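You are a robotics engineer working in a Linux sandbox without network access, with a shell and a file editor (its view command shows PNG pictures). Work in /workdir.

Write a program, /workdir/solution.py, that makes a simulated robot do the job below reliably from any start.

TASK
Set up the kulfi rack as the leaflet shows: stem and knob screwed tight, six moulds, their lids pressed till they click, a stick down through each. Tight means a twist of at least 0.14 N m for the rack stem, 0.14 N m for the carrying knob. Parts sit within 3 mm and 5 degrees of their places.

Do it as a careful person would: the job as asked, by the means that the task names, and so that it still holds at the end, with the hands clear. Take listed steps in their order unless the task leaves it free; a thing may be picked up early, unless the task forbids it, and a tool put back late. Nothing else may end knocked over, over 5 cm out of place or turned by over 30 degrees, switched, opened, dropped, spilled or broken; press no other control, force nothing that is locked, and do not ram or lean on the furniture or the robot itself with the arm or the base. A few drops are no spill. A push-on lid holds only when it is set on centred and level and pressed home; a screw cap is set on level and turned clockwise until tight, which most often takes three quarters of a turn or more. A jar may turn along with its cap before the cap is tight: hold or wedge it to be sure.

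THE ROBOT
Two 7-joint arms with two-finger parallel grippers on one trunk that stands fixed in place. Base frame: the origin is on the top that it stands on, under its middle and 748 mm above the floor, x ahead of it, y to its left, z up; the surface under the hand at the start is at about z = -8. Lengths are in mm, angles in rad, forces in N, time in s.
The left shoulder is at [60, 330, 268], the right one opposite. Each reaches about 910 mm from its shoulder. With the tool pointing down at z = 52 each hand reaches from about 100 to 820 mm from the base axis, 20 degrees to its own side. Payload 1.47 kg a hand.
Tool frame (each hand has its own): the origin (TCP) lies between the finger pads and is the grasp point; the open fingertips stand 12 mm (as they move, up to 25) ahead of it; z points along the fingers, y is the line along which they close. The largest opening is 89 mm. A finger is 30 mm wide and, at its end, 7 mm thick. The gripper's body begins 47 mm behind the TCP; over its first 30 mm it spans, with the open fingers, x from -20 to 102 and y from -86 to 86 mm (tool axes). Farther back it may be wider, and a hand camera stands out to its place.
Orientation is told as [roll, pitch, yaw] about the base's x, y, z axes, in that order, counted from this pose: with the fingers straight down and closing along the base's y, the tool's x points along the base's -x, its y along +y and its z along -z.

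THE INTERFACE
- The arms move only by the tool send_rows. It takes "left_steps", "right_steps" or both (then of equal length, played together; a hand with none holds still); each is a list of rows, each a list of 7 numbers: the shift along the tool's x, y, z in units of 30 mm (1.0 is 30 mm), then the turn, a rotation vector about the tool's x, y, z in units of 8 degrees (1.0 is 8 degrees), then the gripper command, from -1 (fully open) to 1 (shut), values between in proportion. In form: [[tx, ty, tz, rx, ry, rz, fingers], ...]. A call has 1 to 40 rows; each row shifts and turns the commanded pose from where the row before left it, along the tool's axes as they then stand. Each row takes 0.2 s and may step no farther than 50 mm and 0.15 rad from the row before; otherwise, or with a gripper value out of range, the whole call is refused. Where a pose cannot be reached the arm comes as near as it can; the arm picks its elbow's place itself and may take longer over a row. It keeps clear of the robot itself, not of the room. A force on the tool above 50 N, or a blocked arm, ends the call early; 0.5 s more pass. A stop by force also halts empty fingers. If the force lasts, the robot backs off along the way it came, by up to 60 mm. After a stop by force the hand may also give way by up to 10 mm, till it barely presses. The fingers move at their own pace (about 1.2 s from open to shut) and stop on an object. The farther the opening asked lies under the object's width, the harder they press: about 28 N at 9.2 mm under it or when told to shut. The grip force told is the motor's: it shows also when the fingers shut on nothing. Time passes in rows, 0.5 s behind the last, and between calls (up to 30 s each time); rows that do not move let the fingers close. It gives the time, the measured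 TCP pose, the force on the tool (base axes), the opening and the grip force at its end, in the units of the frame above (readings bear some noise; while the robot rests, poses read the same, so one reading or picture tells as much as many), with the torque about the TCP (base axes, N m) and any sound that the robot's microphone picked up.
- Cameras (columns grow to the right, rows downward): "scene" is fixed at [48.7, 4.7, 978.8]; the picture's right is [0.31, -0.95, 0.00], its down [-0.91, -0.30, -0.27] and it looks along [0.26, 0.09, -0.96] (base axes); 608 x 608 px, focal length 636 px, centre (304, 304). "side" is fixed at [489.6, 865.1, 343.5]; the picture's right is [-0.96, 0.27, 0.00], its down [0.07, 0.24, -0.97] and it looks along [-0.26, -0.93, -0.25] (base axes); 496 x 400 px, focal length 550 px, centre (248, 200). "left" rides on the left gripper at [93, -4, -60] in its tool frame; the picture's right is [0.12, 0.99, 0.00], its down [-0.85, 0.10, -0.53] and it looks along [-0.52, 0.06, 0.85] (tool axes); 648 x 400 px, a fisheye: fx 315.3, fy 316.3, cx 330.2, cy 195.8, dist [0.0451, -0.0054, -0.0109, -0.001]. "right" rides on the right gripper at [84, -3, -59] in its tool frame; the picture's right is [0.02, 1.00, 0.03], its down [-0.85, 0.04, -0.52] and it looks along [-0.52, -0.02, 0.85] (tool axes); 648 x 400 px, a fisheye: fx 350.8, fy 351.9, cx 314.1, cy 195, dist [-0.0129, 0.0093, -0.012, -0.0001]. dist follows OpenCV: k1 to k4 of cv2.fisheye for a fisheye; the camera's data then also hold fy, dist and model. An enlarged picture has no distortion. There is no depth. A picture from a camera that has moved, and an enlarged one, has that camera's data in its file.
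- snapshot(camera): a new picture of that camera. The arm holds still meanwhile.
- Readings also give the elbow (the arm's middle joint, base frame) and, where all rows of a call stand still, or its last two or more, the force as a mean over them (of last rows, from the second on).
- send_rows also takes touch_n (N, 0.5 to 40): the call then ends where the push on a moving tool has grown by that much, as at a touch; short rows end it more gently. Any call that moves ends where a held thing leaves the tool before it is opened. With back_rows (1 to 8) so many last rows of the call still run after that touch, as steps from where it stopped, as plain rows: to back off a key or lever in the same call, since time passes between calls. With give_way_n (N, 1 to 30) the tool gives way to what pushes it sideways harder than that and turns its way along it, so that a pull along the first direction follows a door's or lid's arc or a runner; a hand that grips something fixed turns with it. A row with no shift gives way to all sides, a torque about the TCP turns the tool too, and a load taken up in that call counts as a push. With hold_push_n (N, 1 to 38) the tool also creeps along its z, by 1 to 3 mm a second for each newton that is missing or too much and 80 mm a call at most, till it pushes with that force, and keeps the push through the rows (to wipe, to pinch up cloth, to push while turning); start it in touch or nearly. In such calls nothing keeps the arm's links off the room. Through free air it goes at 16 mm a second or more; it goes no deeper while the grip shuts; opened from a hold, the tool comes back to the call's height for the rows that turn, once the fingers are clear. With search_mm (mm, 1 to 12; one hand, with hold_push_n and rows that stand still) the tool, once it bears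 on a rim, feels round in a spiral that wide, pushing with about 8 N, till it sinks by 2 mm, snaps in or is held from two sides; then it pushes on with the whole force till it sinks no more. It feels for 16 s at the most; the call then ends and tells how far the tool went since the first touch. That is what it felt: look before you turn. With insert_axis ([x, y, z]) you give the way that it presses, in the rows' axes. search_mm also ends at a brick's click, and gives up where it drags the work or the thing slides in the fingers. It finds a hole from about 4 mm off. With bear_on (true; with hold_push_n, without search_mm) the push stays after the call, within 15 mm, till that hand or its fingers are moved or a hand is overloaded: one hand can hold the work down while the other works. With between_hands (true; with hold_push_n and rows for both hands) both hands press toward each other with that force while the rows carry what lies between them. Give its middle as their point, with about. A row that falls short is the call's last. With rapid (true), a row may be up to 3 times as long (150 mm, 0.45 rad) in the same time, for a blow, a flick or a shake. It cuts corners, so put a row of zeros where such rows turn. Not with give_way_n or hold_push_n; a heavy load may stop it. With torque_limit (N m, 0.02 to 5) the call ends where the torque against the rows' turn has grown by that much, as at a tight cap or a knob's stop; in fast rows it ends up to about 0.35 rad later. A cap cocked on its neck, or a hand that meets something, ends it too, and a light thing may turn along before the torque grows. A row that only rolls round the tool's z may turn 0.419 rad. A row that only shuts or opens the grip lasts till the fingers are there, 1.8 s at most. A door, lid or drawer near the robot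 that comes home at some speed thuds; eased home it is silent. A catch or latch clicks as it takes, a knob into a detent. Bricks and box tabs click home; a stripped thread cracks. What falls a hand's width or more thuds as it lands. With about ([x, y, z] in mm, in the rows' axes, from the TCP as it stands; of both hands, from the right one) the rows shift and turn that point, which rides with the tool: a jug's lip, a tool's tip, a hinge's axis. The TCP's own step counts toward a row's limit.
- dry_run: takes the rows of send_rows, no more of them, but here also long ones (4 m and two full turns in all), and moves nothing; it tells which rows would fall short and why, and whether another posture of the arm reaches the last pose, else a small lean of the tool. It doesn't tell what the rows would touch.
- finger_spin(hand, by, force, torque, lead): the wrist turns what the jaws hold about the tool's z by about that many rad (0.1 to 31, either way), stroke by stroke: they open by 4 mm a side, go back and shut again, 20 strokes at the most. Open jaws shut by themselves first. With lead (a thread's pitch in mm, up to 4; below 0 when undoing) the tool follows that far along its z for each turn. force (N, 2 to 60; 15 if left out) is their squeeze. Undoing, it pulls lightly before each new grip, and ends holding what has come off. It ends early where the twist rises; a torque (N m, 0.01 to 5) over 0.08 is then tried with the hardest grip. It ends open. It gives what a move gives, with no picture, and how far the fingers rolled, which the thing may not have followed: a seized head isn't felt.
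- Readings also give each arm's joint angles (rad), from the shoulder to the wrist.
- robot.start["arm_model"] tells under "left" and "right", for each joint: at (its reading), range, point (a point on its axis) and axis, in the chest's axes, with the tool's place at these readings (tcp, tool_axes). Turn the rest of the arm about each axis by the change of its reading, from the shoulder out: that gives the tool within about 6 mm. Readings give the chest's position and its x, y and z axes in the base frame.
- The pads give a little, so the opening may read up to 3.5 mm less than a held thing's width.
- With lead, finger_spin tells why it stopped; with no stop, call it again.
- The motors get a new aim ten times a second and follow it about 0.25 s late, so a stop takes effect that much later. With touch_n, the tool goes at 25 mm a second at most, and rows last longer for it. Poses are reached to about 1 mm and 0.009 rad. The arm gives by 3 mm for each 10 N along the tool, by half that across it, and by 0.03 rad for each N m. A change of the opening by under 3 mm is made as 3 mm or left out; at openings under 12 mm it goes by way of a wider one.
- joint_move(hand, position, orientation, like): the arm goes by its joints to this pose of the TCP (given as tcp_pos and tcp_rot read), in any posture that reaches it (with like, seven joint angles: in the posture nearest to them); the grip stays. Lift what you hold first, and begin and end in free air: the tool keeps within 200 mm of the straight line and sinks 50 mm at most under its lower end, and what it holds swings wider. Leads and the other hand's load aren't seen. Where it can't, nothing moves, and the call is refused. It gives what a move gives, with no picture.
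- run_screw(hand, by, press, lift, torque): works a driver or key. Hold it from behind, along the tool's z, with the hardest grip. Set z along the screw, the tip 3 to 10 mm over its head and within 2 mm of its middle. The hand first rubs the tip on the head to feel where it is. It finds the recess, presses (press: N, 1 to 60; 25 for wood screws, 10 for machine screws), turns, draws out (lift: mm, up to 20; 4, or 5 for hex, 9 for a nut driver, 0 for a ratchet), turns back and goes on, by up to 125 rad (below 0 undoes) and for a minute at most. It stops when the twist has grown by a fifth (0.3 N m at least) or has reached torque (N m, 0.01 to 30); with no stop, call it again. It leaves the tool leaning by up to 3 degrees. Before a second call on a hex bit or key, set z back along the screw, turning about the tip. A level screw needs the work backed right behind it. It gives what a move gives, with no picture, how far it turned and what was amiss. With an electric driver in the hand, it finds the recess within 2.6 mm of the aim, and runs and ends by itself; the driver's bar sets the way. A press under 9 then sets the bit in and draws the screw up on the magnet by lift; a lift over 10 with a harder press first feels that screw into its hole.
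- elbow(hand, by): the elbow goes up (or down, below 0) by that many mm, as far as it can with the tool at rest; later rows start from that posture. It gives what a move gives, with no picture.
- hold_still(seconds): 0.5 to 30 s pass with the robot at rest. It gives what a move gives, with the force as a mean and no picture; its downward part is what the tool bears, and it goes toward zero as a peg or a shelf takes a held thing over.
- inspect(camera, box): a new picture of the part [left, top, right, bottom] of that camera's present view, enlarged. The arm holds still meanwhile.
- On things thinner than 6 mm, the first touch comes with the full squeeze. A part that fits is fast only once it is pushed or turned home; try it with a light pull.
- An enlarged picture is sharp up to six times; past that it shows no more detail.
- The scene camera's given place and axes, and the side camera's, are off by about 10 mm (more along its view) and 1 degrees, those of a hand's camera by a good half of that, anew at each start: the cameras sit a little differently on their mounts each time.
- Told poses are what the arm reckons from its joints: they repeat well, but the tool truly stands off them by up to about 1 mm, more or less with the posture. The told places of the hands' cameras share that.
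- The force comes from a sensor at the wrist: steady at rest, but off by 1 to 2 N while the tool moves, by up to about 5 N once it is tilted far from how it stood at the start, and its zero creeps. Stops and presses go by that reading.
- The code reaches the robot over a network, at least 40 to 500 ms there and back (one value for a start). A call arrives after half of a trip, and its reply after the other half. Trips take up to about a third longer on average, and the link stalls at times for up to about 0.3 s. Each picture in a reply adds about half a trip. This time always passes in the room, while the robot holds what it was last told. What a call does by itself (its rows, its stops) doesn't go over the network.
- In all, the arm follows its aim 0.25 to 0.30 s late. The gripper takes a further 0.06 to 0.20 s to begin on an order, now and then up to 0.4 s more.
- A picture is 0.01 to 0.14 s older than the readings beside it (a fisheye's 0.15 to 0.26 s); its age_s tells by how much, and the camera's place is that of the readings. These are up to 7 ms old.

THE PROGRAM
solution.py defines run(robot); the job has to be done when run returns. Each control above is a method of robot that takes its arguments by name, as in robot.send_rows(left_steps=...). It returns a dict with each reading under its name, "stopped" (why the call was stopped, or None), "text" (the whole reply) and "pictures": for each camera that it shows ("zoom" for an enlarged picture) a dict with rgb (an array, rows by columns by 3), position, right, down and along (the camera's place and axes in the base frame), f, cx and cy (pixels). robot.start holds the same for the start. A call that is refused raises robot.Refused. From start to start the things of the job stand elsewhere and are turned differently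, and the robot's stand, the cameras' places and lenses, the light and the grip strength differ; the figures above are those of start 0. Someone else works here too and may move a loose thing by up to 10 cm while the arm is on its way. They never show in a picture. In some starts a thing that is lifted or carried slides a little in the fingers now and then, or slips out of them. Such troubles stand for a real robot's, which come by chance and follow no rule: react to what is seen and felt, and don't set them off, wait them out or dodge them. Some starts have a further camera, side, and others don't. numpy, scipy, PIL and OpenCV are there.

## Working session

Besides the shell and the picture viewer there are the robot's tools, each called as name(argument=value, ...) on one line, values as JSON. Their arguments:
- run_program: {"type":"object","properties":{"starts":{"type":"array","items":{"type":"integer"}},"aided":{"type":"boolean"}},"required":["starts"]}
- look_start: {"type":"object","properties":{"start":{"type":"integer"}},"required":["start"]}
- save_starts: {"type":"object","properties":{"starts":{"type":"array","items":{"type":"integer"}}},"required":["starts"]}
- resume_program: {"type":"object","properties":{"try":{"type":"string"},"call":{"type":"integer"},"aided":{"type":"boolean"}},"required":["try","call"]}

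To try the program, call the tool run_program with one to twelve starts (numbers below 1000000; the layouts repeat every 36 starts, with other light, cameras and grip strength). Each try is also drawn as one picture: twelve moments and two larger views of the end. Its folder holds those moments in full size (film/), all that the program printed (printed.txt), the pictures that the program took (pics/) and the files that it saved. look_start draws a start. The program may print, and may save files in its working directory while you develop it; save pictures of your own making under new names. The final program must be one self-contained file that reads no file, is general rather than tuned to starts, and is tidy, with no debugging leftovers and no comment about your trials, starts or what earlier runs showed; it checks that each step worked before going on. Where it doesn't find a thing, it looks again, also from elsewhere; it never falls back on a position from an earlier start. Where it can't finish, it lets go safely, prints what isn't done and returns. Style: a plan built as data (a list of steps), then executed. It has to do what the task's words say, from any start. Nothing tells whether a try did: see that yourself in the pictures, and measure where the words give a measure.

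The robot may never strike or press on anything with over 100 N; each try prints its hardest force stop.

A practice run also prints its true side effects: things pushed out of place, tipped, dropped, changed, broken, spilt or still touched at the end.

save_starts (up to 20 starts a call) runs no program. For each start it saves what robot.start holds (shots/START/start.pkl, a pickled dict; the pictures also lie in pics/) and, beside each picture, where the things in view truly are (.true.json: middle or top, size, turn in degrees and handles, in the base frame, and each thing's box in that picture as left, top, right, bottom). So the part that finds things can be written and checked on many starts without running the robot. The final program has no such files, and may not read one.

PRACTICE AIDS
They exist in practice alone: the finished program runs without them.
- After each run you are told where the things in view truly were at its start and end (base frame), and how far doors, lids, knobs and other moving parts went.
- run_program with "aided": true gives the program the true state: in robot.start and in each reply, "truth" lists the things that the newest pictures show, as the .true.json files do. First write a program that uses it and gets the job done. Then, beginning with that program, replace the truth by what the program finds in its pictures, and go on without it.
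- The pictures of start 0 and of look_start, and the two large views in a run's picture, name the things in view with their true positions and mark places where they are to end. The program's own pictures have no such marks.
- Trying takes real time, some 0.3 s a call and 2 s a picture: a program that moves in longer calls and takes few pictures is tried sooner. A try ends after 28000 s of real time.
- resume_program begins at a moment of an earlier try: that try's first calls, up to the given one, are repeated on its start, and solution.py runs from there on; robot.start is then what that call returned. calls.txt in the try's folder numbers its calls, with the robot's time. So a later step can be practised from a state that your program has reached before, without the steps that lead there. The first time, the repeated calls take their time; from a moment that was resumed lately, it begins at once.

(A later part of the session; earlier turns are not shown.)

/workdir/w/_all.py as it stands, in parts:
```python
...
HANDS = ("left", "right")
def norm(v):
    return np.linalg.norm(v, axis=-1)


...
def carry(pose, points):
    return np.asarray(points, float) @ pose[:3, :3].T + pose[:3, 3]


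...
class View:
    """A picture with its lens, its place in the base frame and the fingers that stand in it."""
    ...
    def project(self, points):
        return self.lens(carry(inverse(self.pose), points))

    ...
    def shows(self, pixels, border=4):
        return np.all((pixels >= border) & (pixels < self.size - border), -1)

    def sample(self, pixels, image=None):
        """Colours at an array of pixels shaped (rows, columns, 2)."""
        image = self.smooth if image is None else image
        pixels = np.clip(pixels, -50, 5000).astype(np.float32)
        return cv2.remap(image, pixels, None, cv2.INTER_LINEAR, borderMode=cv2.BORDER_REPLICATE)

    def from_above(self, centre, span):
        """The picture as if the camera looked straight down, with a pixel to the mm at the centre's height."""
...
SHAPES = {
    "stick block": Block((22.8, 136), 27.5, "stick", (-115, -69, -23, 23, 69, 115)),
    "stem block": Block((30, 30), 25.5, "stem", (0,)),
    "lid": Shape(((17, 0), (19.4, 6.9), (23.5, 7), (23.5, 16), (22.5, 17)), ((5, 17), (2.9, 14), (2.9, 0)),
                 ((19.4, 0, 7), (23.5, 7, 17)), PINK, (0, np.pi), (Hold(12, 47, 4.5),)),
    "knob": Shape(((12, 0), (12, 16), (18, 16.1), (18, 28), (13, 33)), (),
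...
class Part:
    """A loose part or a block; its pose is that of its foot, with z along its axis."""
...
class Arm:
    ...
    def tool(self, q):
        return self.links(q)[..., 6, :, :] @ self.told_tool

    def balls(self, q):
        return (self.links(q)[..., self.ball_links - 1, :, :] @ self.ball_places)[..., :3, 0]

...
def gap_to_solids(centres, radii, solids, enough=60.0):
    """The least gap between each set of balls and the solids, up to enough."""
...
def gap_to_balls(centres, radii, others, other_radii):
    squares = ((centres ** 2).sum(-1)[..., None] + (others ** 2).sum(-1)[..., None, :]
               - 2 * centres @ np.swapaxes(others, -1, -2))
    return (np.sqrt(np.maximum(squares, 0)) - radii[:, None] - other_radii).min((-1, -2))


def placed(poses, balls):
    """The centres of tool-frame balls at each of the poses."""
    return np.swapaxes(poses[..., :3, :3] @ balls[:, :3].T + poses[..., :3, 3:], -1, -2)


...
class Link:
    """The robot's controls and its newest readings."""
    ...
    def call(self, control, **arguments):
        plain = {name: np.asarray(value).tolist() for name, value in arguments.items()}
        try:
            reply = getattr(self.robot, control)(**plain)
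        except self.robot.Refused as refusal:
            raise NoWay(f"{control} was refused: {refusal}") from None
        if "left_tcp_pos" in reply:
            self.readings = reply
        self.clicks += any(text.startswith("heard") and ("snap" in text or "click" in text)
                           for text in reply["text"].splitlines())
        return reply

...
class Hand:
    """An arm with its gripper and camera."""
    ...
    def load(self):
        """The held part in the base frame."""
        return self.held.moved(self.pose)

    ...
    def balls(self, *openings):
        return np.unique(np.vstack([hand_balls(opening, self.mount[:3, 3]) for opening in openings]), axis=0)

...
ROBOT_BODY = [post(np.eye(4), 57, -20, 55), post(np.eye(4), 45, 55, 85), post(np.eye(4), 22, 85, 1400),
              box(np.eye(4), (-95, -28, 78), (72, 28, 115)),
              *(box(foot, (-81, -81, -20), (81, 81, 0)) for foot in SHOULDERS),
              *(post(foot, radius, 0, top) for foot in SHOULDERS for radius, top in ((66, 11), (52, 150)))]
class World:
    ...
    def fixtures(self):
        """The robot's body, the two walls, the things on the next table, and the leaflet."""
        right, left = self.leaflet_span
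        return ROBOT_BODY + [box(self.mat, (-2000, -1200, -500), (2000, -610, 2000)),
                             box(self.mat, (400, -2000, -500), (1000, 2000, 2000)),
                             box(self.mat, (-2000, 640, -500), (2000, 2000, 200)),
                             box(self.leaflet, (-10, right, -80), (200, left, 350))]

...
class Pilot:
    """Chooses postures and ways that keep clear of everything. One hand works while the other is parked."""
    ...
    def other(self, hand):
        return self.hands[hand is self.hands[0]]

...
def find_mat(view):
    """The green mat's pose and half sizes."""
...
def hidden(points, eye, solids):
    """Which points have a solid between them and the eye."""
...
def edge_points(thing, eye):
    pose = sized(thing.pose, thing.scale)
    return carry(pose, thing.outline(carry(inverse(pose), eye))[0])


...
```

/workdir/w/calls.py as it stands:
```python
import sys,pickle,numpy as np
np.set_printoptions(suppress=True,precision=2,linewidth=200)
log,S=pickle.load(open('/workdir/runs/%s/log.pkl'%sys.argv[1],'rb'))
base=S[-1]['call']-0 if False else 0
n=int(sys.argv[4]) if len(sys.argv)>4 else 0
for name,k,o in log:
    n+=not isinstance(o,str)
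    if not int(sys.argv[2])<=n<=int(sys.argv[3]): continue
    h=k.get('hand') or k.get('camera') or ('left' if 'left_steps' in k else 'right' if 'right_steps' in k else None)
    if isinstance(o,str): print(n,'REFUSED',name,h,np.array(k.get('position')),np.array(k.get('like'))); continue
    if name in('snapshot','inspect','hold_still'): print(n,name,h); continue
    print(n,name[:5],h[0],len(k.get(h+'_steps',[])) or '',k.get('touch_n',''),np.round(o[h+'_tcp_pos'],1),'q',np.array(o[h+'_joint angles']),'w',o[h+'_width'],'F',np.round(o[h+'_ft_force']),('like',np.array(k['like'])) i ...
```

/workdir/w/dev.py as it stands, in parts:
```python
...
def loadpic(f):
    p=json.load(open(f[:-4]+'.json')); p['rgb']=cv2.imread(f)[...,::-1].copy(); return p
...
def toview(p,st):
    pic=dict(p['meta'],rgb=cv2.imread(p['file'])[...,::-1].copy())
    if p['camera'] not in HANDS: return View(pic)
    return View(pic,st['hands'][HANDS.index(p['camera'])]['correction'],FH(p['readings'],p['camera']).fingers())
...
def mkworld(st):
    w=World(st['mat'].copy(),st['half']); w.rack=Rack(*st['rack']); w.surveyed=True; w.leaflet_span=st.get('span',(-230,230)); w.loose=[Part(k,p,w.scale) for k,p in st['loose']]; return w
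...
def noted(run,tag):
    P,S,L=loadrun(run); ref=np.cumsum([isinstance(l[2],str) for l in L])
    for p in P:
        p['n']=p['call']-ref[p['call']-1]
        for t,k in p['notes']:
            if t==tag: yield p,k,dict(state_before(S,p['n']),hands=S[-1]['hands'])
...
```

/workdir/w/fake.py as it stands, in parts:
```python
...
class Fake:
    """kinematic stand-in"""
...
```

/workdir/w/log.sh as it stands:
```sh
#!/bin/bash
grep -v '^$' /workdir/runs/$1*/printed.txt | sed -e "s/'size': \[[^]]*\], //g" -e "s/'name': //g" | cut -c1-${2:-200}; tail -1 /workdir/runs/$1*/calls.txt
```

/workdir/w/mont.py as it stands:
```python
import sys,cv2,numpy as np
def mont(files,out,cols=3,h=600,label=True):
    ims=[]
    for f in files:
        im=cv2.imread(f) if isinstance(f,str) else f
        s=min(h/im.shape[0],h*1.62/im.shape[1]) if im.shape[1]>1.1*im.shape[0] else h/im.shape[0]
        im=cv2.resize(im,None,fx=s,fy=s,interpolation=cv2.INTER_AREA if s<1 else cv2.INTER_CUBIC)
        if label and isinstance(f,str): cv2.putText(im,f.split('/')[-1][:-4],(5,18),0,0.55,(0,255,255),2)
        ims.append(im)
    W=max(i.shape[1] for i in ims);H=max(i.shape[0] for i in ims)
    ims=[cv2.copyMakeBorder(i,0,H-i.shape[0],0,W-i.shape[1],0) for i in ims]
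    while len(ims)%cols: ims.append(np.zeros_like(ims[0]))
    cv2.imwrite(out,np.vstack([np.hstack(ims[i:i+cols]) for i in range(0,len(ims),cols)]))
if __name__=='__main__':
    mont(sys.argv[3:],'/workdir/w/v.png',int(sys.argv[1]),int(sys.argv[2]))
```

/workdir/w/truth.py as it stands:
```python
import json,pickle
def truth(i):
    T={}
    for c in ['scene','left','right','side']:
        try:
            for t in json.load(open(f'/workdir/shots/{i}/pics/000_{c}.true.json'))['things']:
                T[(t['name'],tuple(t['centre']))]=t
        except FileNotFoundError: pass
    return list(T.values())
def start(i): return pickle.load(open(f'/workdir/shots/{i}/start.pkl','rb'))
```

View /workdir/w/m0.png

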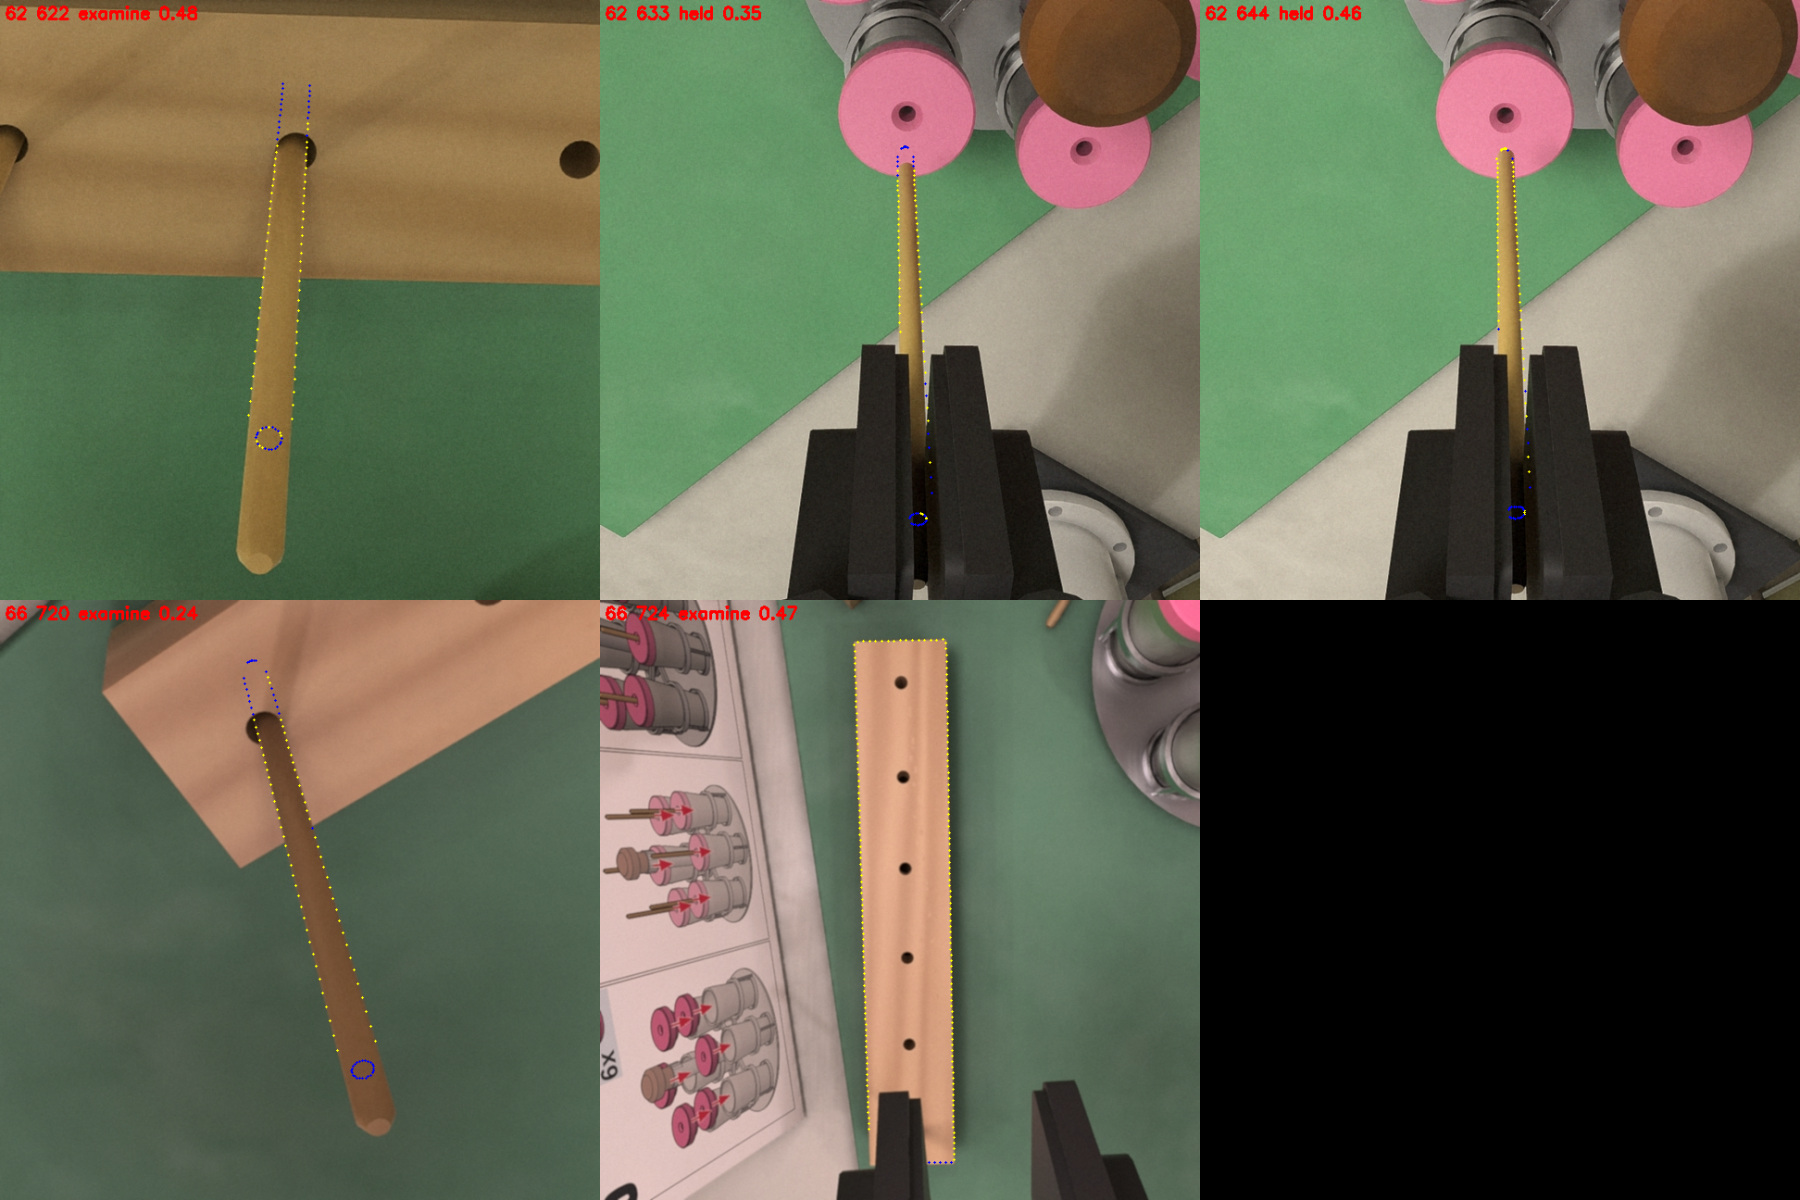

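```bash
cd /workdir/w && ./log.sh 020_start48 150 | sed -n '/click lid 1 home\]/,$p' | head -30; python calls.py 020_start48 402 421 | cut -c1-170; cat st.py
```

```text
== [click lid 1 home] call 400 sim 676 real 1101 cpu 109
  pick right [ 373.5 -408.6   31.3] lean 0.26 open 64
   examine lid [ 370.7 -404.8    9.7] tilt 0.1 moved [ 0.2  0.2 -0.4] share 0.92 True
  #411 REFUSED joint_move it found no way there; nothing moved
  #412 REFUSED joint_move it found no way there; nothing moved
  #413 REFUSED joint_move it found no way there; nothing moved
  #413 REFUSED joint_move it found no way there; nothing moved
  #413 REFUSED joint_move it found no way there; nothing moved
set lid 2 on: its place can't be reached
  #414 REFUSED joint_move it found no way there; nothing moved
  #414 REFUSED joint_move it found no way there; nothing moved
  #414 REFUSED joint_move it found no way there; nothing moved
  #415 REFUSED joint_move it found no way there; nothing moved
  #415 REFUSED joint_move it found no way there; nothing moved
set lid 2 on: its place can't be reached
  #416 REFUSED joint_move it found no way there; nothing moved
  #416 REFUSED joint_move it found no way there; nothing moved
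  #416 REFUSED joint_move it found no way there; nothing moved
  #416 REFUSED joint_move it found no way there; nothing moved
  #416 REFUSED joint_move it found no way there; nothing moved
set lid 2 on: its place can't be reached
  #417 REFUSED joint_move it found no way there; nothing moved
  #417 REFUSED joint_move it found no way there; nothing moved
  #417 REFUSED joint_move it found no way there; nothing moved
  #417 REFUSED joint_move it found no way there; nothing moved
  #417 REFUSED joint_move it found no way there; nothing moved
set lid 2 on: its place can't be reached
  #418 REFUSED joint_move it found no way there; nothing moved
  #418 REFUSED joint_move it found no way there; nothing moved
  #418 REFUSED joint_move it found no way there; nothing moved
402 joint r   [ 373.2 -408.4  130.8] q [ 1.61  0.44 -1.99  2.48  0.54  1.18  0.13] w 62.0 F [-0. -1.  0.]  
403 send_ r 1  [ 373.2 -408.5  130.8] q [ 1.61  0.44 -1.99  2.48  0.54  1.18  0.13] w 64.8 F [-0. -1.  0.]  
404 send_ r 1  [ 374.5 -409.1   92. ] q [ 1.49  0.32 -1.82  2.52  0.52  1.02  0.15] w 64.8 F [-0. -1.  0.]  
405 hold_still None
406 inspect right
407 send_ r 1  [ 373.4 -407.3   63.8] q [ 1.31  0.21 -1.62  2.55  0.46  0.89  0.21] w 64.8 F [-1. -1.  0.]  
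408 send_ r 9 5.0 [ 373.4 -409.1   30.6] q [ 0.97  0.28 -1.25  2.56  0.58  0.8   0.11] w 64.8 F [-0. -0.  0.]  
409 send_ r 1  [ 373.5 -409.1   30.8] q [ 0.97  0.28 -1.25  2.56  0.58  0.8   0.11] w 50.4 F [-0. -0.  0.]  
410 send_ r 6  [ 373.3 -408.4  131.4] q [ 1.64  0.43 -2.02  2.48  0.54  1.16  0.13] w 50.4 F [-0. -1. -0.]  
411 send_ r 1  [ 373.2 -409.6  166.6] q [ 1.7   0.5  -2.12  2.43  0.53  1.29  0.12] w 50.4 F [-0. -1.  0.]  
411 REFUSED joint_move right [226.73 -99.8  456.91] [ 1.63 -0.39 -0.41  1.69 -0.22  2.06 -0.29]
412 send_ r 1  [ 373.4 -409.5  201.1] q [ 1.71  0.55 -2.18  2.37  0.52  1.41  0.12] w 50.4 F [-0. -0. -0.]  
412 REFUSED joint_move right [224.94 -99.74 456.93] [ 1.01 -0.4   0.06  1.74 -0.15  1.98 -0.81]
413 send_ r 7  [ 373.6 -409.5  446.9] q [ 1.67  0.42 -2.35  1.63  0.37  2.06  0.25] w 50.4 F [ 0. -1. -0.]  
413 REFUSED joint_move right [226.73 -99.8  176.91] [ 0.15 -0.57  0.8   2.54  0.26  1.25 -0.77]
413 REFUSED joint_move right [ 230.19 -102.41  246.89] [ 0.89 -0.44 -0.02  2.38  0.06  1.45  0.25]
413 REFUSED joint_move right [ 230.19 -102.41  281.89] [ 1.76 -0.62 -0.69  2.28 -0.23  1.59  0.62]
414 hold_still None
414 REFUSED joint_move right [226.73 -99.8  281.91] [ 1.6  -0.53 -0.45  2.29 -0.28  1.59 -0.22]
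414 REFUSED joint_move right [226.73 -99.8  281.91] [ 0.99 -0.47  0.03  2.3  -0.09  1.54 -0.45]
414 REFUSED joint_move right [226.73 -99.8  176.91] [ 0.15 -0.57  0.8   2.54  0.26  1.25 -0.77]
415 send_ r 1  [ 373.9 -409.8  481.5] q [ 1.63  0.35 -2.31  1.46  0.35  2.15  0.3 ] w 50.4 F [ 0. -1. -0.]  
415 REFUSED joint_move right [ 221.31 -102.1   281.95] [ 1.56 -0.74 -0.3   2.49 -0.44  1.45 -1.28]
415 REFUSED joint_move right [ 230.19 -102.41  281.89] [ 1.76 -0.62 -0.69  2.28 -0.23  1.59  0.62]
416 hold_still None
416 REFUSED joint_move right [226.73 -99.8  281.91] [ 1.6  -0.53 -0.45  2.29 -0.28  1.59 -0.22]
416 REFUSED joint_move right [226.73 -99.8  246.91] [ 0.99 -0.46  0.03  2.39 -0.09  1.43 -0.44]
416 REFUSED joint_move right [226.73 -99.8  176.91] [ 0.15 -0.57  0.8   2.54  0.26  1.25 -0.77]
416 REFUSED joint_move right [ 221.31 -102.1   281.95] [ 1.56 -0.74 -0.3   2.49 -0.44  1.45 -1.28]
416 REFUSED joint_move right [ 230.19 -102.41  281.89] [ 1.76 -0.62 -0.69  2.28 -0.23  1.59  0.62]
417 hold_still None
417 REFUSED joint_move right [226.73 -99.8  281.91] [ 1.6  -0.53 -0.45  2.29 -0.28  1.59 -0.22]
417 REFUSED joint_move right [226.73 -99.8  246.91] [ 0.99 -0.46  0.03  2.39 -0.09  1.43 -0.44]
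417 REFUSED joint_move right [226.73 -99.8  176.91] [ 0.15 -0.57  0.8   2.54  0.26  1.25 -0.77]
417 REFUSED joint_move right [ 221.31 -102.1   281.95] [ 1.56 -0.74 -0.3   2.49 -0.44  1.45 -1.28]
417 REFUSED joint_move right [ 230.19 -102.41  281.89] [ 1.76 -0.62 -0.69  2.28 -0.23  1.59  0.62]
418 hold_still None
418 REFUSED joint_move right [226.73 -99.8  281.91] [ 1.6  -0.53 -0.45  2.29 -0.28  1.59 -0.22]
418 REFUSED joint_move right [226.73 -99.8  246.91] [ 0.99 -0.46  0.03  2.39 -0.09  1.43 -0.44]
418 REFUSED joint_move right [226.73 -99.8  176.91] [ 0.15 -0.57  0.8   2.54  0.26  1.25 -0.77]
418 REFUSED joint_move right [ 221.31 -102.1   281.95] [ 1.56 -0.74 -0.3   2.49 -0.44  1.45 -1.28]
418 REFUSED joint_move right [ 230.19 -102.41  281.89] [ 1.76 -0.62 -0.69  2.28 -0.23  1.59  0.62]
419 hold_still None
419 REFUSED joint_move right [226.73 -99.8  281.91] [ 1.6  -0.53 -0.45  2.29 -0.28  1.59 -0.22]
419 REFUSED joint_move right [226.73 -99.8  246.91] [ 0.99 -0.46  0.03  2.39 -0.09  1.43 -0.44]
419 REFUSED joint_move right [226.73 -99.8  176.91] [ 0.15 -0.57  0.8   2.54  0.26  1.25 -0.77]
419 REFUSED joint_move right [ 221.31 -102.1   281.95] [ 1.56 -0.74 -0.3   2.49 -0.44  1.45 -1.28]
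419 REFUSED joint_move right [ 230.19 -102.41  281.89] [ 1.76 -0.62 -0.69  2.28 -0.23  1.59  0.62]
420 hold_still None
421 joint r   [276.2 128.5 133.6] q [ 1.54  0.45 -0.53  1.75  0.32  1.25  0.19] w 50.4 F [-0. -1. -0.]  
from tw import *
def state_world(i):
    w,p,hands=truth_world(i); w.leaflet_span=(-230,215 if i==4 else 230)
    for g in sorted(g for g in glob.glob('/workdir/runs/*/log.pkl') if int(g.split('start')[1].split('/')[0])%36==i)[::-1]:
        try: st=[s for s in pickle.load(open(g,'rb'))[1] if s['tag'] in('find the parts','surveyed')][0]
        except Exception: continue
        w.mat,w.mat_half=st['mat'],st['half']; w.leaflet_span=st.get('span',w.leaflet_span); w.rack=Rack(*st['rack'])
        w.loose=[Part(k,q,w.scale) for k,q in st['loose']]; break
    for h in hands: p.choose_parking(h)
    return w,p,hands
```

```bash
cd /workdir/w && python calls.py 020_start63 92 111 | cut -c1-170; python calls.py 020_start43 160 176 | cut -c1-150;  python calls.py 020_start66 94 101 | cut -c1-150
```

```text
92 joint l   [100.7 185.4 307.9] q [ 0.79 -0.81  0.35  2.41  0.11  1.94  2.72] w 88.8 F [ 0. -1.  1.]  
93 send_ l 1  [100.5 185.8 272.2] q [ 0.79 -0.83  0.38  2.52  0.13  1.85  2.73] w 88.8 F [-0. -1.  1.]  
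94 hold_still None
95 snapshot left
95 REFUSED joint_move left [-53.37 271.21 272.53] [ 1.83 -0.98  0.46  2.55  0.24  1.95  2.74]
96 send_ l 1  [101.  185.6 307.3] q [ 0.79 -0.81  0.35  2.41  0.11  1.94  2.73] w 88.8 F [ 0. -1.  0.]  
97 joint l   [ 54.8 157.3 399.3] q [ 1.01 -0.97  0.18  2.23  0.24  1.93  2.18] w 88.8 F [-0. -0.  0.]  
98 joint l   [-118.5  145.5  410.1] q [ 1.34 -1.34  0.4   2.4   0.56  1.57  0.38] w 88.8 F [ 0.  1. -0.]  
99 joint l   [-64.4 159.3 273.3] q [ 1.48 -0.93  0.46  2.53  0.33  1.66 -0.04] w 88.8 F [ 0. -1.  0.]  
100 send_ l 1  [-64.3 159.1 239.1] q [ 1.49 -0.94  0.49  2.62  0.36  1.57 -0.04] w 88.8 F [ 0. -0.  0.]  
101 hold_still None
102 snapshot left
102 REFUSED joint_move left [-110.1    47.08  272.53] [ 1.65 -0.83  0.59  2.6   0.07  1.01  0.86]
102 REFUSED joint_move left [-119.57   35.57  377.53] [ 1.59 -0.39  0.64  1.95 -0.19  1.65  1.81]
102 REFUSED joint_move left [-119.47   26.44  447.53] [ 0.91 -0.2   1.22  1.47 -0.15  2.05  2.2 ]
103 joint l   [-100.4   48.7  272. ] q [ 1.69 -0.97  0.45  2.74  0.28  0.9   0.15] w 88.8 F [ 0.  1. -0.]  
104 hold_still None
105 snapshot left
106 send_ l 7  [-100.4   48.5  278.2] q [ 1.68 -0.97  0.44  2.73  0.27  0.92  0.14] w 88.8 F [ 0.  1. -0.]  
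107 send_ l 7  [-100.4   48.6  279.1] q [ 1.68 -0.97  0.44  2.73  0.27  0.92  0.14] w 88.8 F [ 0.  1. -0.]  
108 send_ l 7  [-100.4   48.6  279. ] q [ 1.68 -0.97  0.44  2.73  0.27  0.92  0.14] w 88.8 F [-0.  1. -0.]  
109 send_ l 7  [-100.4   48.6  279. ] q [ 1.68 -0.97  0.44  2.73  0.27  0.92  0.14] w 88.8 F [-0.  1. -0.]  
110 send_ l 7  [-100.4   48.6  279. ] q [ 1.68 -0.97  0.44  2.73  0.27  0.92  0.14] w 88.8 F [-0.  1. -0.]  
111 send_ l 7  [-100.4   48.6  279. ] q [ 1.68 -0.97  0.44  2.73  0.27  0.92  0.14] w 88.8 F [-0.  1. -0.]  
160 joint r   [ 77.3  70.2 487.9] q [ 1.3  -0.49 -0.    1.93  0.42  1.36 -1.09] w 0.0 F [-1.  0.  0.]  
161 joint r   [  69.6 -112.5  712.2] q [-0.08 -0.86 -0.07  1.73  1.44  2.2  -1.19] w 0.0 F [-1.  0.  0.] ('like', array([ 1.15, -0.98, -0.13,  1.82,  
162 joint r   [-49.  -82.7 610.8] q [ 1.37 -0.69  0.17  1.58  0.35  1.81 -0.56] w 0.0 F [-0.  0.  0.]  
163 joint r   [-41.4 -73.1 550.2] q [ 1.4  -0.73  0.25  1.76  0.19  1.74 -0.15] w 0.0 F [-0.  0. -0.]  
164 send_ r 8  [-41.7 -73.1 354.4] q [ 1.47 -1.07  0.31  2.52  0.28  1.32 -0.19] w 0.0 F [-0.  0.  0.]  
165 send_ r 3  [-41.7 -73.  354.9] q [ 1.47 -1.06  0.31  2.52  0.28  1.32 -0.19] w 0.0 F [-0.  0.  0.]  
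166 send_ r 3  [-41.7 -73.  354.9] q [ 1.47 -1.06  0.31  2.52  0.28  1.32 -0.19] w 0.0 F [-0.  0.  0.]  
167 joint r   [-41.1 -73.3 375.3] q [ 1.94 -0.97  0.06  2.46 -0.05  1.32  0.15] w 0.0 F [-0.  0.  0.]  
168 send_ r 3  [-40.9 -73.2 354.1] q [ 1.93 -0.99  0.06  2.53 -0.05  1.27  0.15] w 0.0 F [-0.  0.  0.]  
169 send_ r 3  [-40.9 -73.1 354.4] q [ 1.93 -0.99  0.06  2.53 -0.05  1.27  0.15] w 0.0 F [-0.  0.  0.]  
170 send_ r 3  [-40.9 -73.1 354.4] q [ 1.93 -0.99  0.06  2.53 -0.05  1.27  0.15] w 0.0 F [-0.  0.  0.]  
171 joint r   [-41.2 -73.  375.1] q [ 2.46 -1.   -0.21  2.44 -0.38  1.41  0.49] w 0.0 F [0. 0. 0.]  
172 send_ r 3  [-41.1 -72.9 354.5] q [ 2.44 -1.02 -0.21  2.51 -0.39  1.36  0.5 ] w 0.0 F [0. 0. 0.]  
173 send_ r 3  [-41.2 -72.9 354.7] q [ 2.44 -1.02 -0.21  2.51 -0.39  1.36  0.5 ] w 0.0 F [-0.  0.  0.]  
174 send_ r 3  [-41.3 -72.9 354.7] q [ 2.44 -1.02 -0.21  2.51 -0.39  1.36  0.5 ] w 0.0 F [-0.  0.  0.]  
175 joint r   [-156.6  -54.9  247.5] q [ 1.67 -0.4   0.63  2.3  -0.01  1.28 -1.17] w 0.0 F [ 1. -1.  0.]  
176 hold_still None
94 joint r   [ 142.3 -282.3  728.5] q [ 2.16 -0.72  0.34  1.15 -1.05  2.44  0.68] w 88.8 F [1. 0. 0.]  
95 joint r   [ -21.3 -160.3  615.7] q [ 1.44 -0.71  0.31  1.42 -0.03  2.09  1.65] w 88.8 F [ 1. -0.  0.]  
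96 joint r   [ -49.9 -100.2  489.6] q [ 1.29 -0.51  0.61  1.64 -0.07  2.1   1.94] w 88.8 F [ 0. -0.  0.]  
97 send_ r 7  [ -50.1 -100.8  363.8] q [ 1.37 -0.68  0.6   2.13  0.02  1.78  1.98] w 88.8 F [1. 0. 0.]  
98 send_ r 3  [ -50.2 -100.7  364.4] q [ 1.37 -0.68  0.6   2.13  0.02  1.78  1.98] w 88.8 F [1. 0. 0.]  
99 send_ r 3  [ -50.2 -100.7  364.4] q [ 1.37 -0.68  0.6   2.13  0.02  1.78  1.98] w 88.8 F [0. 0. 1.]  
99 REFUSED joint_move right [ -48.37 -111.01  244.92] [ 2.23 -0.65  0.08  2.56 -0.27  1.45  2.16]
100 joint r   [ -30.8 -128.4  244.2] q [ 2.2  -1.13  0.13  2.85 -0.26  1.31  1.25] w 88.8 F [ 0.  0. -0.]  
101 hold_still None
```

```bash
cd /workdir/w && cat tw.py fake.py | head -80; ./log.sh 020_start50 150 | sed -n '/click lid 1 home\]/,/click lid 2 home/p'
```

```text
from fake import *
def truth_world(i):
    robot=Fake(i); link=Link(robot); hands=[Hand(link,n) for n in HANDS]
    scene=View(robot.start['pictures']['scene'])
    w=World(*find_mat(scene)); T=truth(i)
    r=[t for t in T if t['name']=='mould rack'][0]; s=r['size'][0]/180
    stem=[t for t in T if t['name']=='rack stem']; sticks=[t for t in T if t['name']=='bamboo stick']
    z=(stem+sticks)[0]['foot_top_z'][0]-4*s
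    rough=find_rack(scene,np.array(r['centre']),40)
    w.rack=Rack(shift((*r['centre'][:2],z))@turn(EZ*np.radians(r['yaw'])),s)
    if rough is not None:
        d=w.rack.pose[:3,3]-rough.pose[:3,3]
        if norm(d[:2])<50: w.mat=shift(d)@w.mat
    w.mat[2,3]=z; w.surveyed=True
    if stem: w.add(Part('stem block',shift((*stem[0]['centre'][:2],z))@frame(w.mat[:3,:3]),s))
    if len(sticks)==6:
        P=np.array(sorted([t['centre'] for t in sticks],key=lambda c:c[1])); d=P[-1]-P[0]
        w.add(Part('stick block',shift((*P.mean(0)[:2],z))@turn(EZ*(np.arctan2(d[1],d[0])-np.pi/2)),s))
    else:
        for t in sticks: w.add(Part('stick',shift((*t['centre'][:2],z+4*s)),s))
    for k in ('mould','lid','knob'):
        for t in T:
            if t['name']==NAMES[k] and t['tilt']<30: w.add(Part(k,shift((*t['centre'][:2],t['centre'][2]-SHAPES[k].height*s/2)),s))
    p=Pilot(hands,w)
    for h in hands: p.choose_parking(h)
    return w,p,hands
FD=frame(np.diag([1.,-1,-1]))
def grasp(part,lean,dx=0):
    sh=part.shape
    return shift(EZ*sh.grip_height*part.scale)@turn(EY*lean)@FD@shift((dx,0,-(fingertip(sh.grip_width*part.scale)-sh.grip_depth)))
def approach(p,hand,part,grip,rise,spare):
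    wd=part.shape.grip_width*part.scale
    return p.station(hand,part.pose@SPINS@grip,rise,hand.balls(wd,wd+spare),p.world.things(part))
from dev import *
import time
class Fake:
    """kinematic stand-in"""
    class Refused(Exception): pass
    def __init__(s,i):
        s.start=start(i); s.r={k:v for k,v in s.start.items() if k not in('pictures','arm_model')}; s.arms={h:Arm(s.start,h) for h in HANDS}; s.calls=[]; s.t=0
    def put(s,h,q):
        T=s.arms[h].tool(q); s.r[h+'_joint angles']=list(q); s.r[h+'_tcp_pos']=T[:3,3]; s.r[h+'_tcp_rot']=Rotation.from_matrix(T[:3,:3]@TOOL_ZERO).as_euler('xyz')
    def out(s): s.r['clock']=s.t; return dict(s.r,stopped=None,text='',pictures={})
    def joint_move(s,hand,position,orientation,like):
        d=np.abs(np.array(like)-s.r[hand+'_joint angles']).max(); s.t+=0.9+d/1.2; s.calls.append(('jm',hand,round(d,1))); s.put(hand,np.array(like)); return s.out()
    def hold_still(s,seconds): s.t+=seconds; return s.out()
    def send_rows(s,**k):
        for h in HANDS:
            if h+'_steps' in k:
                q=np.array(s.r[h+'_joint angles']); T=s.arms[h].tool(q)
                for row in k[h+'_steps']:
                    T=T@nudge(np.array(row[:6])*np.repeat([30,np.radians(8)],3)); q=s.arms[h].solve(T[None],q[None],5)[0][0]; s.t+=0.2
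                    if s.arms[h].leeway(q)<0: print('LIMIT',h,q)
                s.put(h,q); s.r[h+'_width']=(1-row[6])*44.5; s.t+=0.6; s.calls.append(('rows',h,len(k[h+'_steps'])))
        return s.out()
== [click lid 1 home] call 360 sim 605 real 993 cpu 101
  pick left [ 246.1 -252.    36. ] lean 0.26 open 62
   examine lid [ 242.2 -253.1   13.3] tilt 0.1 moved [ 0.7  0.3 -1.3] share 0.87 True
set lid 2 on: its place can't be reached
survey [342.2 165.   25.7] None left ['lid']
   examine lid [341.3 164.2  12.8] tilt 0.5 moved [-0.2 -0.3 -1.3] share 0.85 True
  pick left [345.8 166.3  34.1] lean 0.26 open 62
   examine lid [341.8 164.2  13.5] tilt 0.0 moved [0.4 0.  0.7] share 0.84 True
   rack [288.2 -36.8   5.5] [ 0.   0.1 58.7] share 0.48
   held foot [-0.2 -0.4  0.3] turn 0.0 share 0.71
   host [-1.4  0.1 -0.4] share 0.62
   rests at 0.8 [ 0.5  0.2 -0.1]
  #398 t=667.0 send_rows ['heard: snap']
   examine lid [255.8  20.4  92.6] tilt 0.2 moved [-1.3  0.2 -0.8] share 0.86 True
== [set lid 2 on] call 402 sim 671 real 1080 cpu 110
== [click lid 2 home] call 402 sim 671 real 1080 cpu 110
```

```bash
cd /workdir/w && cat > t30.py <<'E'
from st import *
rows=[]
for d in sorted(glob.glob('/workdir/runs/0[12][790]_*')):
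    try: L,S=pickle.load(open(d+'/log.pkl','rb')); st=S[-1]; w=mkworld(st)
    except Exception: continue
    i=int(d.split('start')[1]); robot=Fake(i%36); link=Link(robot); hands=[Hand(link,n) for n in HANDS]; p=Pilot(hands,w)
    for h,s in zip(hands,st['hands']): h.parked=s['parked']
    last=None;n=0
    for name,k,o in L:
        n+=not isinstance(o,str)
        if name=='joint_move' and last and n>4:
            h=hands[HANDS.index(k['hand'])]; q0=np.array(last[h.name+'_joint angles']); q1=np.array(k['like'])
            q=np.linspace(q0,q1,30); T=h.arm.tool(q); pl=T[:,:3,3]
            own=h.arm.balls(q); balls=h.balls(89); r=h.arm.ball_radii; links=h.arm.ball_links
            hb=placed(T,balls)
            mast=min(gap_to_solids(own[:,4:],r[4:],ROBOT_BODY[:4],200).min(),gap_to_solids(hb,balls[:,3],ROBOT_BODY[:4],200).min())
            wall=min(gap_to_solids(own[:,4:],r[4:],w.fixtures()[-4:-2],200).min(),gap_to_solids(hb,balls[:,3],w.fixtures()[-4:-2],200).min())
            moving,sizes=np.hstack([own,hb]),np.r_[r,balls[:,3]]; outer=np.r_[links>=6,np.ones(len(balls),bool)]
            itself=gap_to_balls(moving[:,outer],sizes[outer],own[:,links<=2],r[links<=2]).min()
            ot=p.other(h); far=ot.balls(89); fc=np.vstack([ot.arm.balls(ot.parked),placed(ot.arm.tool(ot.parked),far)])
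            across=gap_to_balls(moving,sizes,fc,np.r_[r,far[:,3]]).min()
            tilt=np.arccos(np.clip(-T[:,2,2],-1,1))
            res=2 if isinstance(o,str) else int(np.abs(q1-o[h.name+'_joint angles']).max()>0.3)
            rows.append((i,n,res,norm(pl-np.linspace(pl[0],pl[-1],30)).max(),min(pl[0,2],pl[-1,2])-pl[:,2].min(),mast,wall,itself,across,100*(tilt.max()-max(tilt[0],tilt[-1])),100*np.abs(q1-q0)[:6].max(),*pl[-1],100*q0[2],100*q1[2]))
        if not isinstance(o,str) and 'left_tcp_pos' in o: last=o
R=np.array(rows); np.save('jm.npy',R); np.set_printoptions(precision=0)
print('start call res dev sink mast wall self across tilt dq xyz q3a q3b'); 
B=R[R[:,2]>0]; _,u=np.unique(B[:,:2],axis=0,return_index=True); print(B[u].astype(int))
print(len(R)); print(np.percentile(R[R[:,2]==0],[0,1,5,50,95,99,100],axis=0).astype(int))
E
python t30.py
```

```text
start call res dev sink mast wall self across tilt dq xyz q3a q3b
[[   0  446    2    0    0  140  200   14  230    0    0  -48  256  254   47   48]
 [   0  451    2   15   12   25  200   25   89    0   87  -80   46  254   -6   54]
 [   0  454    2    3    0   26  200  125   85    0   20  -80   46  254   56   54]
 [   0  459    1  165    0   24  200  215  157    0  152  285  463  486   42 -109]
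 [   4   81    2  102    0  174  200   15  366    0   88  120  258  259  -69  -29]
 [   4   82    2  101    0  175  200   15  367    0   89  120  259  258  -69  -29]
 [   7   96    1   79    0   30  200  197  291    0   66 -255  477  688   40   34]
 [  11   55    2   18    0  171   50    3  372    0   39  112 -240  262   -7   21]
 [  26  705    2    6    0  135   27   16  411    0   33  141 -382  292   22    2]
 [  30   50    2   21    0  200   23   -3  413    0   47  126 -267  253  -11   -4]
 [  30  232    1   41    0   27  200  196  251    0   52 -177  335  705   39   35]
 [  43  161    1   24    0    4  147  312  215    0   48   69 -112  712    0  -13]
 [  43  317    1   78    0   34  157  134  386    0   80  180 -404  529   24  -12]
 [  43  551    1   31    0   24  170  193  359    0   56  -19 -115  507   17   32]
 [  47  385    2   97    0   62  200  308   26    0  150   90 -131  333 -150    0]
 [  48   58    2   28    0  200  173   17  481    0   57  162 -302  258  -60   -3]
 [  48  411    2  130    9  137  200  225  334   36  170  226  -99  456 -211  -40]
 [  48  412    2  138   33  130  197  225  324   40  224  225  -99  456 -218    6]
 [  48  413    2  123    0  109  197  141  296   41  315  226  -99  176 -235   80]
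 [  48  414    2  119   30  137  191  194  298   38  189  226  -99  281 -235  -45]
 [  48  415    2  133   26   89  191  151  315   35  201  221 -102  282 -230  -29]
 [  48  416    2  117   11  137  188  194  298   34  185  226  -99  281 -230  -45]
 [  48  417    2  117   11  137  188  194  298   34  185  226  -99  281 -230  -45]
 [  48  418    2  117   11  137  188  194  298   34  185  226  -99  281 -230  -45]
 [  48  419    2  117   11  137  188  194  298   34  185  226  -99  281 -230  -45]
 [  50  436    2  140   32   47  200  248   36    0  190  373  244  418  182   -7]
 [  59  598    2    3    0   66   80  307  402    0   44 -171  -21  547   44   52]
 [  63   95    2   30    0   18  200   12  251    0  104  -53  270  272   37   45]
 [  63  102    2   17    0   30  200   86  243    0   55 -110   46  272   49   58]
 [  63  171    2   15    0   20  200  139  249    0   77  -65   79  413   44   34]
 [  63  342    2   15    0   20  200  139  249    0   77  -65   79  413   44   34]
 [  63  556    1   13    0   38  200  148  269    0   48  -59  131  487   37   25]
 [  63  576    2   20    0   71  200    5  297    0   58  -39  267  272  -36   21]
 [  63  580    2   10    0   27  200   13  249    0   64 -119   39  272   45   64]
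 [  63  649    2   10    0   20  200  145  250    0   67  -66   80  378   43   35]
 [  63  688    2   30    0   23  200   12  257    0  115  -53  270  272   38   45]
 [  63  694    2   17    0   30  200   85  242    0   56 -109   46  272   49   58]
 [  63  763    2   15    0   20  200  140  248    0   77  -65   79  413   44   34]
 [  63  877    1  135    0   35  200  244  294    0  156  392  352  418   34 -121]
 [  66   87    1    7    1   57  200  287   67    0   45   65  146  244    8   -2]
 [  66   99    2   15    0   23   70  121  322    0   86  -48 -111  244   59    8]
 [  66  456    2  167    0   67  200  351   34    0  187  191 -171  408 -188    0]
 [  68   23    1  140   34   91   49  269  214    0  222  232   17  269 -221    1]]
2973
[[   0    5    0    0    0  -26  -32   10   23    0    0 -377 -613  119 -241 -242]
 [   0    7    0    0    0   19   17   25   42    0    2 -108 -544  128 -215 -225]
 [   0   17    0    0    0   29   35   52   75    0   14   40 -374  142 -107 -108]
 [  33  279    0   13    0  133  178  232  234    0   54  292   13  257    4    0]
 [  68  879    0  123    2  200  200  348  481    2  144  518  431  509   68   67]
 [  90 1096    0  165   20  200  200  375  519    8  229  585  595  652   82   80]
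 [  90 1168    0  405   34  200  200  409  555  147  339  691  880  793  182  128]]
```

```bash
cd /workdir/w && ./log.sh 020_start59 150 | sed -n '/right hand\]/,/find the parts\]/p' | grep -v 'mould \[' | head -50; ./log.sh 020_start59 150 | sed -n '/put mould 6 in\]/,$p' | head -12
```

```text
== [measure the rack with the right hand] call 38 sim 69 real 75 cpu 18
survey [ 436.6 -132.7   21.6] None right ['stick block', 'stem block', 'lid', 'knob', 'mould', 'stem', 'stick']
   examine stick block [481.3 -61.   15.5] tilt 0.0 moved [ 0.1 -0.5 -0.4] share 0.22 False
   examine stick block [487.  -24.1  15.5] tilt 0.0 moved [ 0.3  0.3 -0.5] share 0.24 False
   examine stem block [ 464.5 -165.2   15. ] tilt 0.0 moved [ 0.1 -0.4  0. ] share 0.83 True
   examine knob [ 405.5 -109.4   19.1] tilt 0.2 moved [ 0.1 -0.4  0.4] share 0.96 True
survey [ 411.5 -310.9   21.6] None right ['stick block', 'lid', 'mould', 'stick']
survey [ 243.1 -287.2   21.6] None right ['stick block', 'lid', 'mould', 'stick']
survey [  84.7 -264.9   21.6] None right ['stick block', 'lid', 'mould', 'stick']
survey [109.8 -86.6  21.6] None right ['stick block', 'lid', 'mould', 'stick']
survey [ 268.2 -109.    21.6] None right ['stick block', 'lid', 'mould', 'stick']
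survey [461.7  45.6  21.6] None right ['stick block', 'lid', 'mould', 'stick']
   examine stick block [497.6  39.9  16.2] tilt 0.2 moved [ 0.5 -0.3 -0. ] share 0.88 True
survey [293.3  69.3  21.6] None right ['lid', 'mould']
survey [486.8 223.8  21.6] None right ['lid', 'mould']
survey [318.4 247.5  21.6] None right ['lid', 'mould']
survey [160.  269.8  21.6] None right ['lid', 'mould']
survey [134.9  91.6  21.6] None right ['lid']
survey [ -7.7 152.5  21.6] None right ['lid']
survey [ -44.7 -104.8   21.6] None right ['lid']
survey [  93.4 -478.3   21.6] None right ['lid']
survey [ 331.  -512.6   21.6] None right ['lid']
survey [ 564.4 -435.1   21.6] None right ['lid']
survey [669.9 297.4  21.6] None left ['lid']
survey [467.9 437.6  21.6] None left ['lid']
survey [230.3 471.9  21.6] None left ['lid']
survey [ 436.6 -132.7   21.6] None left ['lid']
   examine lid [ 376.7 -207.     9.3] tilt 0.3 moved [ 0.6 -0.5 -1.1] share 0.85 False
survey [ 411.5 -310.9   21.6] None right ['lid']
survey [ 243.1 -287.2   21.6] None right ['lid']
survey [  84.7 -264.9   21.6] None right ['lid']
survey [109.8 -86.6  21.6] None right ['lid']
survey [ 268.2 -109.    21.6] None right ['lid']
survey [461.7  45.6  21.6] None right ['lid']
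survey [293.3  69.3  21.6] None right ['lid']
survey [486.8 223.8  21.6] None right ['lid']
survey [318.4 247.5  21.6] None right ['lid']
survey [160.  269.8  21.6] None right ['lid']
survey [134.9  91.6  21.6] None right ['lid']
== [find the parts] call 168 sim 304 real 662 cpu 131
== [put mould 6 in] call 427 sim 776 real 1309 cpu 173
   examine lid [317.3  16.1  88.2] tilt 15.5 moved [-2.5  3.6 -5.5] share 0.28 False
survey [ 436.1 -133.7   21.6] None right ['lid']
survey [ 410.4 -311.8   21.6] None right ['lid']
survey [ 242.1 -287.6   21.6] None right ['lid']
survey [  83.8 -264.8   21.6] None right ['lid']
survey [109.4 -86.6  21.6] None right ['lid']
survey [ 267.8 -109.4   21.6] None right ['lid']
   examine lid [ 287.5 -195.3   10.3] tilt 0.1 moved [ 0.  -0.  -0.1] share 0.78 False
survey [461.7  44.5  21.6] None right ['lid']
survey [293.5  68.7  21.6] None right ['lid']
survey [487.4 222.6  21.6] None right ['lid']
```

```bash
cd /workdir/w && cat > t31.py <<'E'
from dev import *
out=[]
for d in sorted(glob.glob('/workdir/runs/0[12][790]_*')):
    run=d.split('/')[-1]
    try: items=list(noted(run,'examine'))
    except Exception as e: continue
    seen={}
    for p,k,st in items:
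        kind=k['part'][0]
        if k['share']<0.6 or seen.get((kind,p['camera']),0)>=3: continue
        seen[kind,p['camera']]=seen.get((kind,p['camera']),0)+1
        v=toview(p,st); part=Part(kind,k['seen'],st['rack'][1])
        pts=edge_points(part,v.eye); px=v.project(pts); free=v.shows(px)&~hidden(pts,v.eye,v.fingers)
        inner=0.65*px[free]+0.35*px[free].mean(0); c=v.sample(inner[None])[0]
        r,g,b=np.log(c+2).T; out.append((kind,run,p['camera'],*np.median([r-g,b-g],axis=1),*np.median(c,0),p['file']))
pickle.dump(out,open('hue.pkl','wb'))
for kind in SHAPES:
    H=np.array([o[3:5] for o in out if o[0]==kind]); 
    if len(H): print(kind,len(H),np.percentile(H[:,0],[0,5,50,95,100]),np.percentile(H[:,1],[0,5,50,95,100]),SHAPES[kind].colour)
for o in out:
    if o[1].endswith('59') and o[0] in('lid','knob'): print(o[:3],np.array(o[3:8]),o[8][-14:])
E
python t31.py
```

```text
stick block 40 [0.17 0.17 0.26 0.32 0.33] [-0.57 -0.52 -0.39 -0.23 -0.23] ((0.0, -1.3), (0.6, -0.15))
stem block 35 [0.17 0.17 0.25 0.33 0.33] [-0.67 -0.57 -0.4  -0.25 -0.24] ((0.0, -1.3), (0.6, -0.15))
lid 135 [0.49 0.54 0.69 0.83 0.89] [-0.12 -0.05  0.18  0.31  0.37] ((0.3, -0.03), (2.0, 1.0))
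knob 74 [0.22 0.26 0.38 0.52 0.53] [-0.73 -0.63 -0.38 -0.18 -0.14] ((0.12, -1.3), (1.1, -0.02))
mould 146 [-0.06  0.01  0.06  0.15  0.21] [-0.33 -0.25 -0.14 -0.08 -0.05] ((-0.8, -0.6), (0.35, 0.4))
stem 52 [-0.07 -0.02  0.05  0.18  0.21] [-0.23 -0.2  -0.12 -0.01 -0.  ] ((-0.8, -0.6), (0.35, 0.4))
stick 31 [0.2  0.24 0.38 0.6  0.64] [-0.84 -0.83 -0.59 -0.21 -0.16] ((0.0, -1.3), (0.6, -0.15))
('knob', '020_start59', 'right') [  0.36  -0.37 126.58  89.55  62.46] s/055_zoom.png
('lid', '020_start59', 'left') [  0.58  -0.07 210.61 116.9  108.63] s/156_zoom.png
('knob', '020_start59', 'right') [ 0.45 -0.62 72.95 45.29 22.34] s/257_zoom.png
('knob', '020_start59', 'right') [  0.45  -0.5  128.55  81.    48.15] s/274_zoom.png
('lid', '020_start59', 'right') [  0.54  -0.04 229.67 132.6  127.22] s/495_zoom.png
('lid', '020_start59', 'left') [  0.58  -0.07 192.97 107.1   99.5 ] s/559_zoom.png
('lid', '020_start59', 'right') [  0.55  -0.04 200.73 115.13 110.3 ] s/619_zoom.png
('lid', '020_start59', 'left') [  0.59  -0.07 183.11 101.1   94.  ] s/686_zoom.png
('lid', '020_start59', 'right') [  0.55  -0.04 209.56 120.43 115.45] s/747_zoom.png
```

```bash
cd /workdir/w && python - <<'E'
import pickle,numpy as np
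np.set_printoptions(precision=2,suppress=True)
out=pickle.load(open('hue.pkl','rb'))
for kind in dict.fromkeys(o[0] for o in out):
    H=np.array([o[3:5] for o in out if o[0]==kind]); 
    print(kind,len(H),np.percentile(H.mean(1),[0,5,50,95,100]),np.percentile(H[:,0]-H[:,1],[0,5,50,95,100]))
E
cat > t32.py <<'E'
from dev import *
R=[]
for f in sorted(glob.glob('/workdir/runs/0[12]*/pics/000_scene.png')+glob.glob('/workdir/shots/*/pics/*scene.png')):
    v=View(loadpic(f)); flat=v.from_above(np.array([350.0,0,0]),700)
    m,h=find_mat(v); pts=carry(m,[(x,y,0) for x in np.linspace(-1,1,20)*h[0]*.9 for y in np.linspace(-1,1,40)*h[1]*.9])
    c=v.sample(v.project(pts)[None])[0]+1; g=c[(c[:,1]>1.05*c[:,0])&(c[:,1]>1.02*c[:,2])]
    R.append((np.median(g[:,1]/g[:,0]),np.median(g[:,1]/g[:,2]),np.median(g[:,1]/np.sqrt(g[:,0]*g[:,2])),*h))
print(len(R)); print(np.percentile(R,[0,2,10,50,90,100],axis=0))
E
python t32.py
```

```text
stem block 35 [-0.22 -0.17 -0.09  0.    0.04] [0.4  0.49 0.64 0.87 0.9 ]
lid 135 [0.25 0.3  0.42 0.56 0.6 ] [0.25 0.32 0.51 0.73 0.94]
stick block 40 [-0.18 -0.16 -0.08  0.03  0.04] [0.4  0.48 0.62 0.79 0.82]
knob 74 [-0.21 -0.09 -0.01  0.09  0.14] [0.43 0.49 0.76 1.08 1.18]
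mould 146 [-0.12 -0.09 -0.04  0.01  0.03] [0.03 0.11 0.21 0.35 0.44]
stem 52 [-0.1  -0.08 -0.02  0.04  0.05] [0.01 0.04 0.18 0.31 0.37]
stick 31 [-0.29 -0.28 -0.1   0.15  0.17] [0.61 0.65 0.98 1.15 1.23]
80
[[  1.2    1.21   1.24 163.47 364.42]
 [  1.2    1.24   1.26 164.23 364.76]
 [  1.26   1.28   1.29 165.97 369.87]
 [  1.37   1.38   1.38 172.47 381.48]
 [  1.47   1.53   1.45 177.25 396.53]
 [  1.59   1.68   1.64 180.27 401.56]]
```

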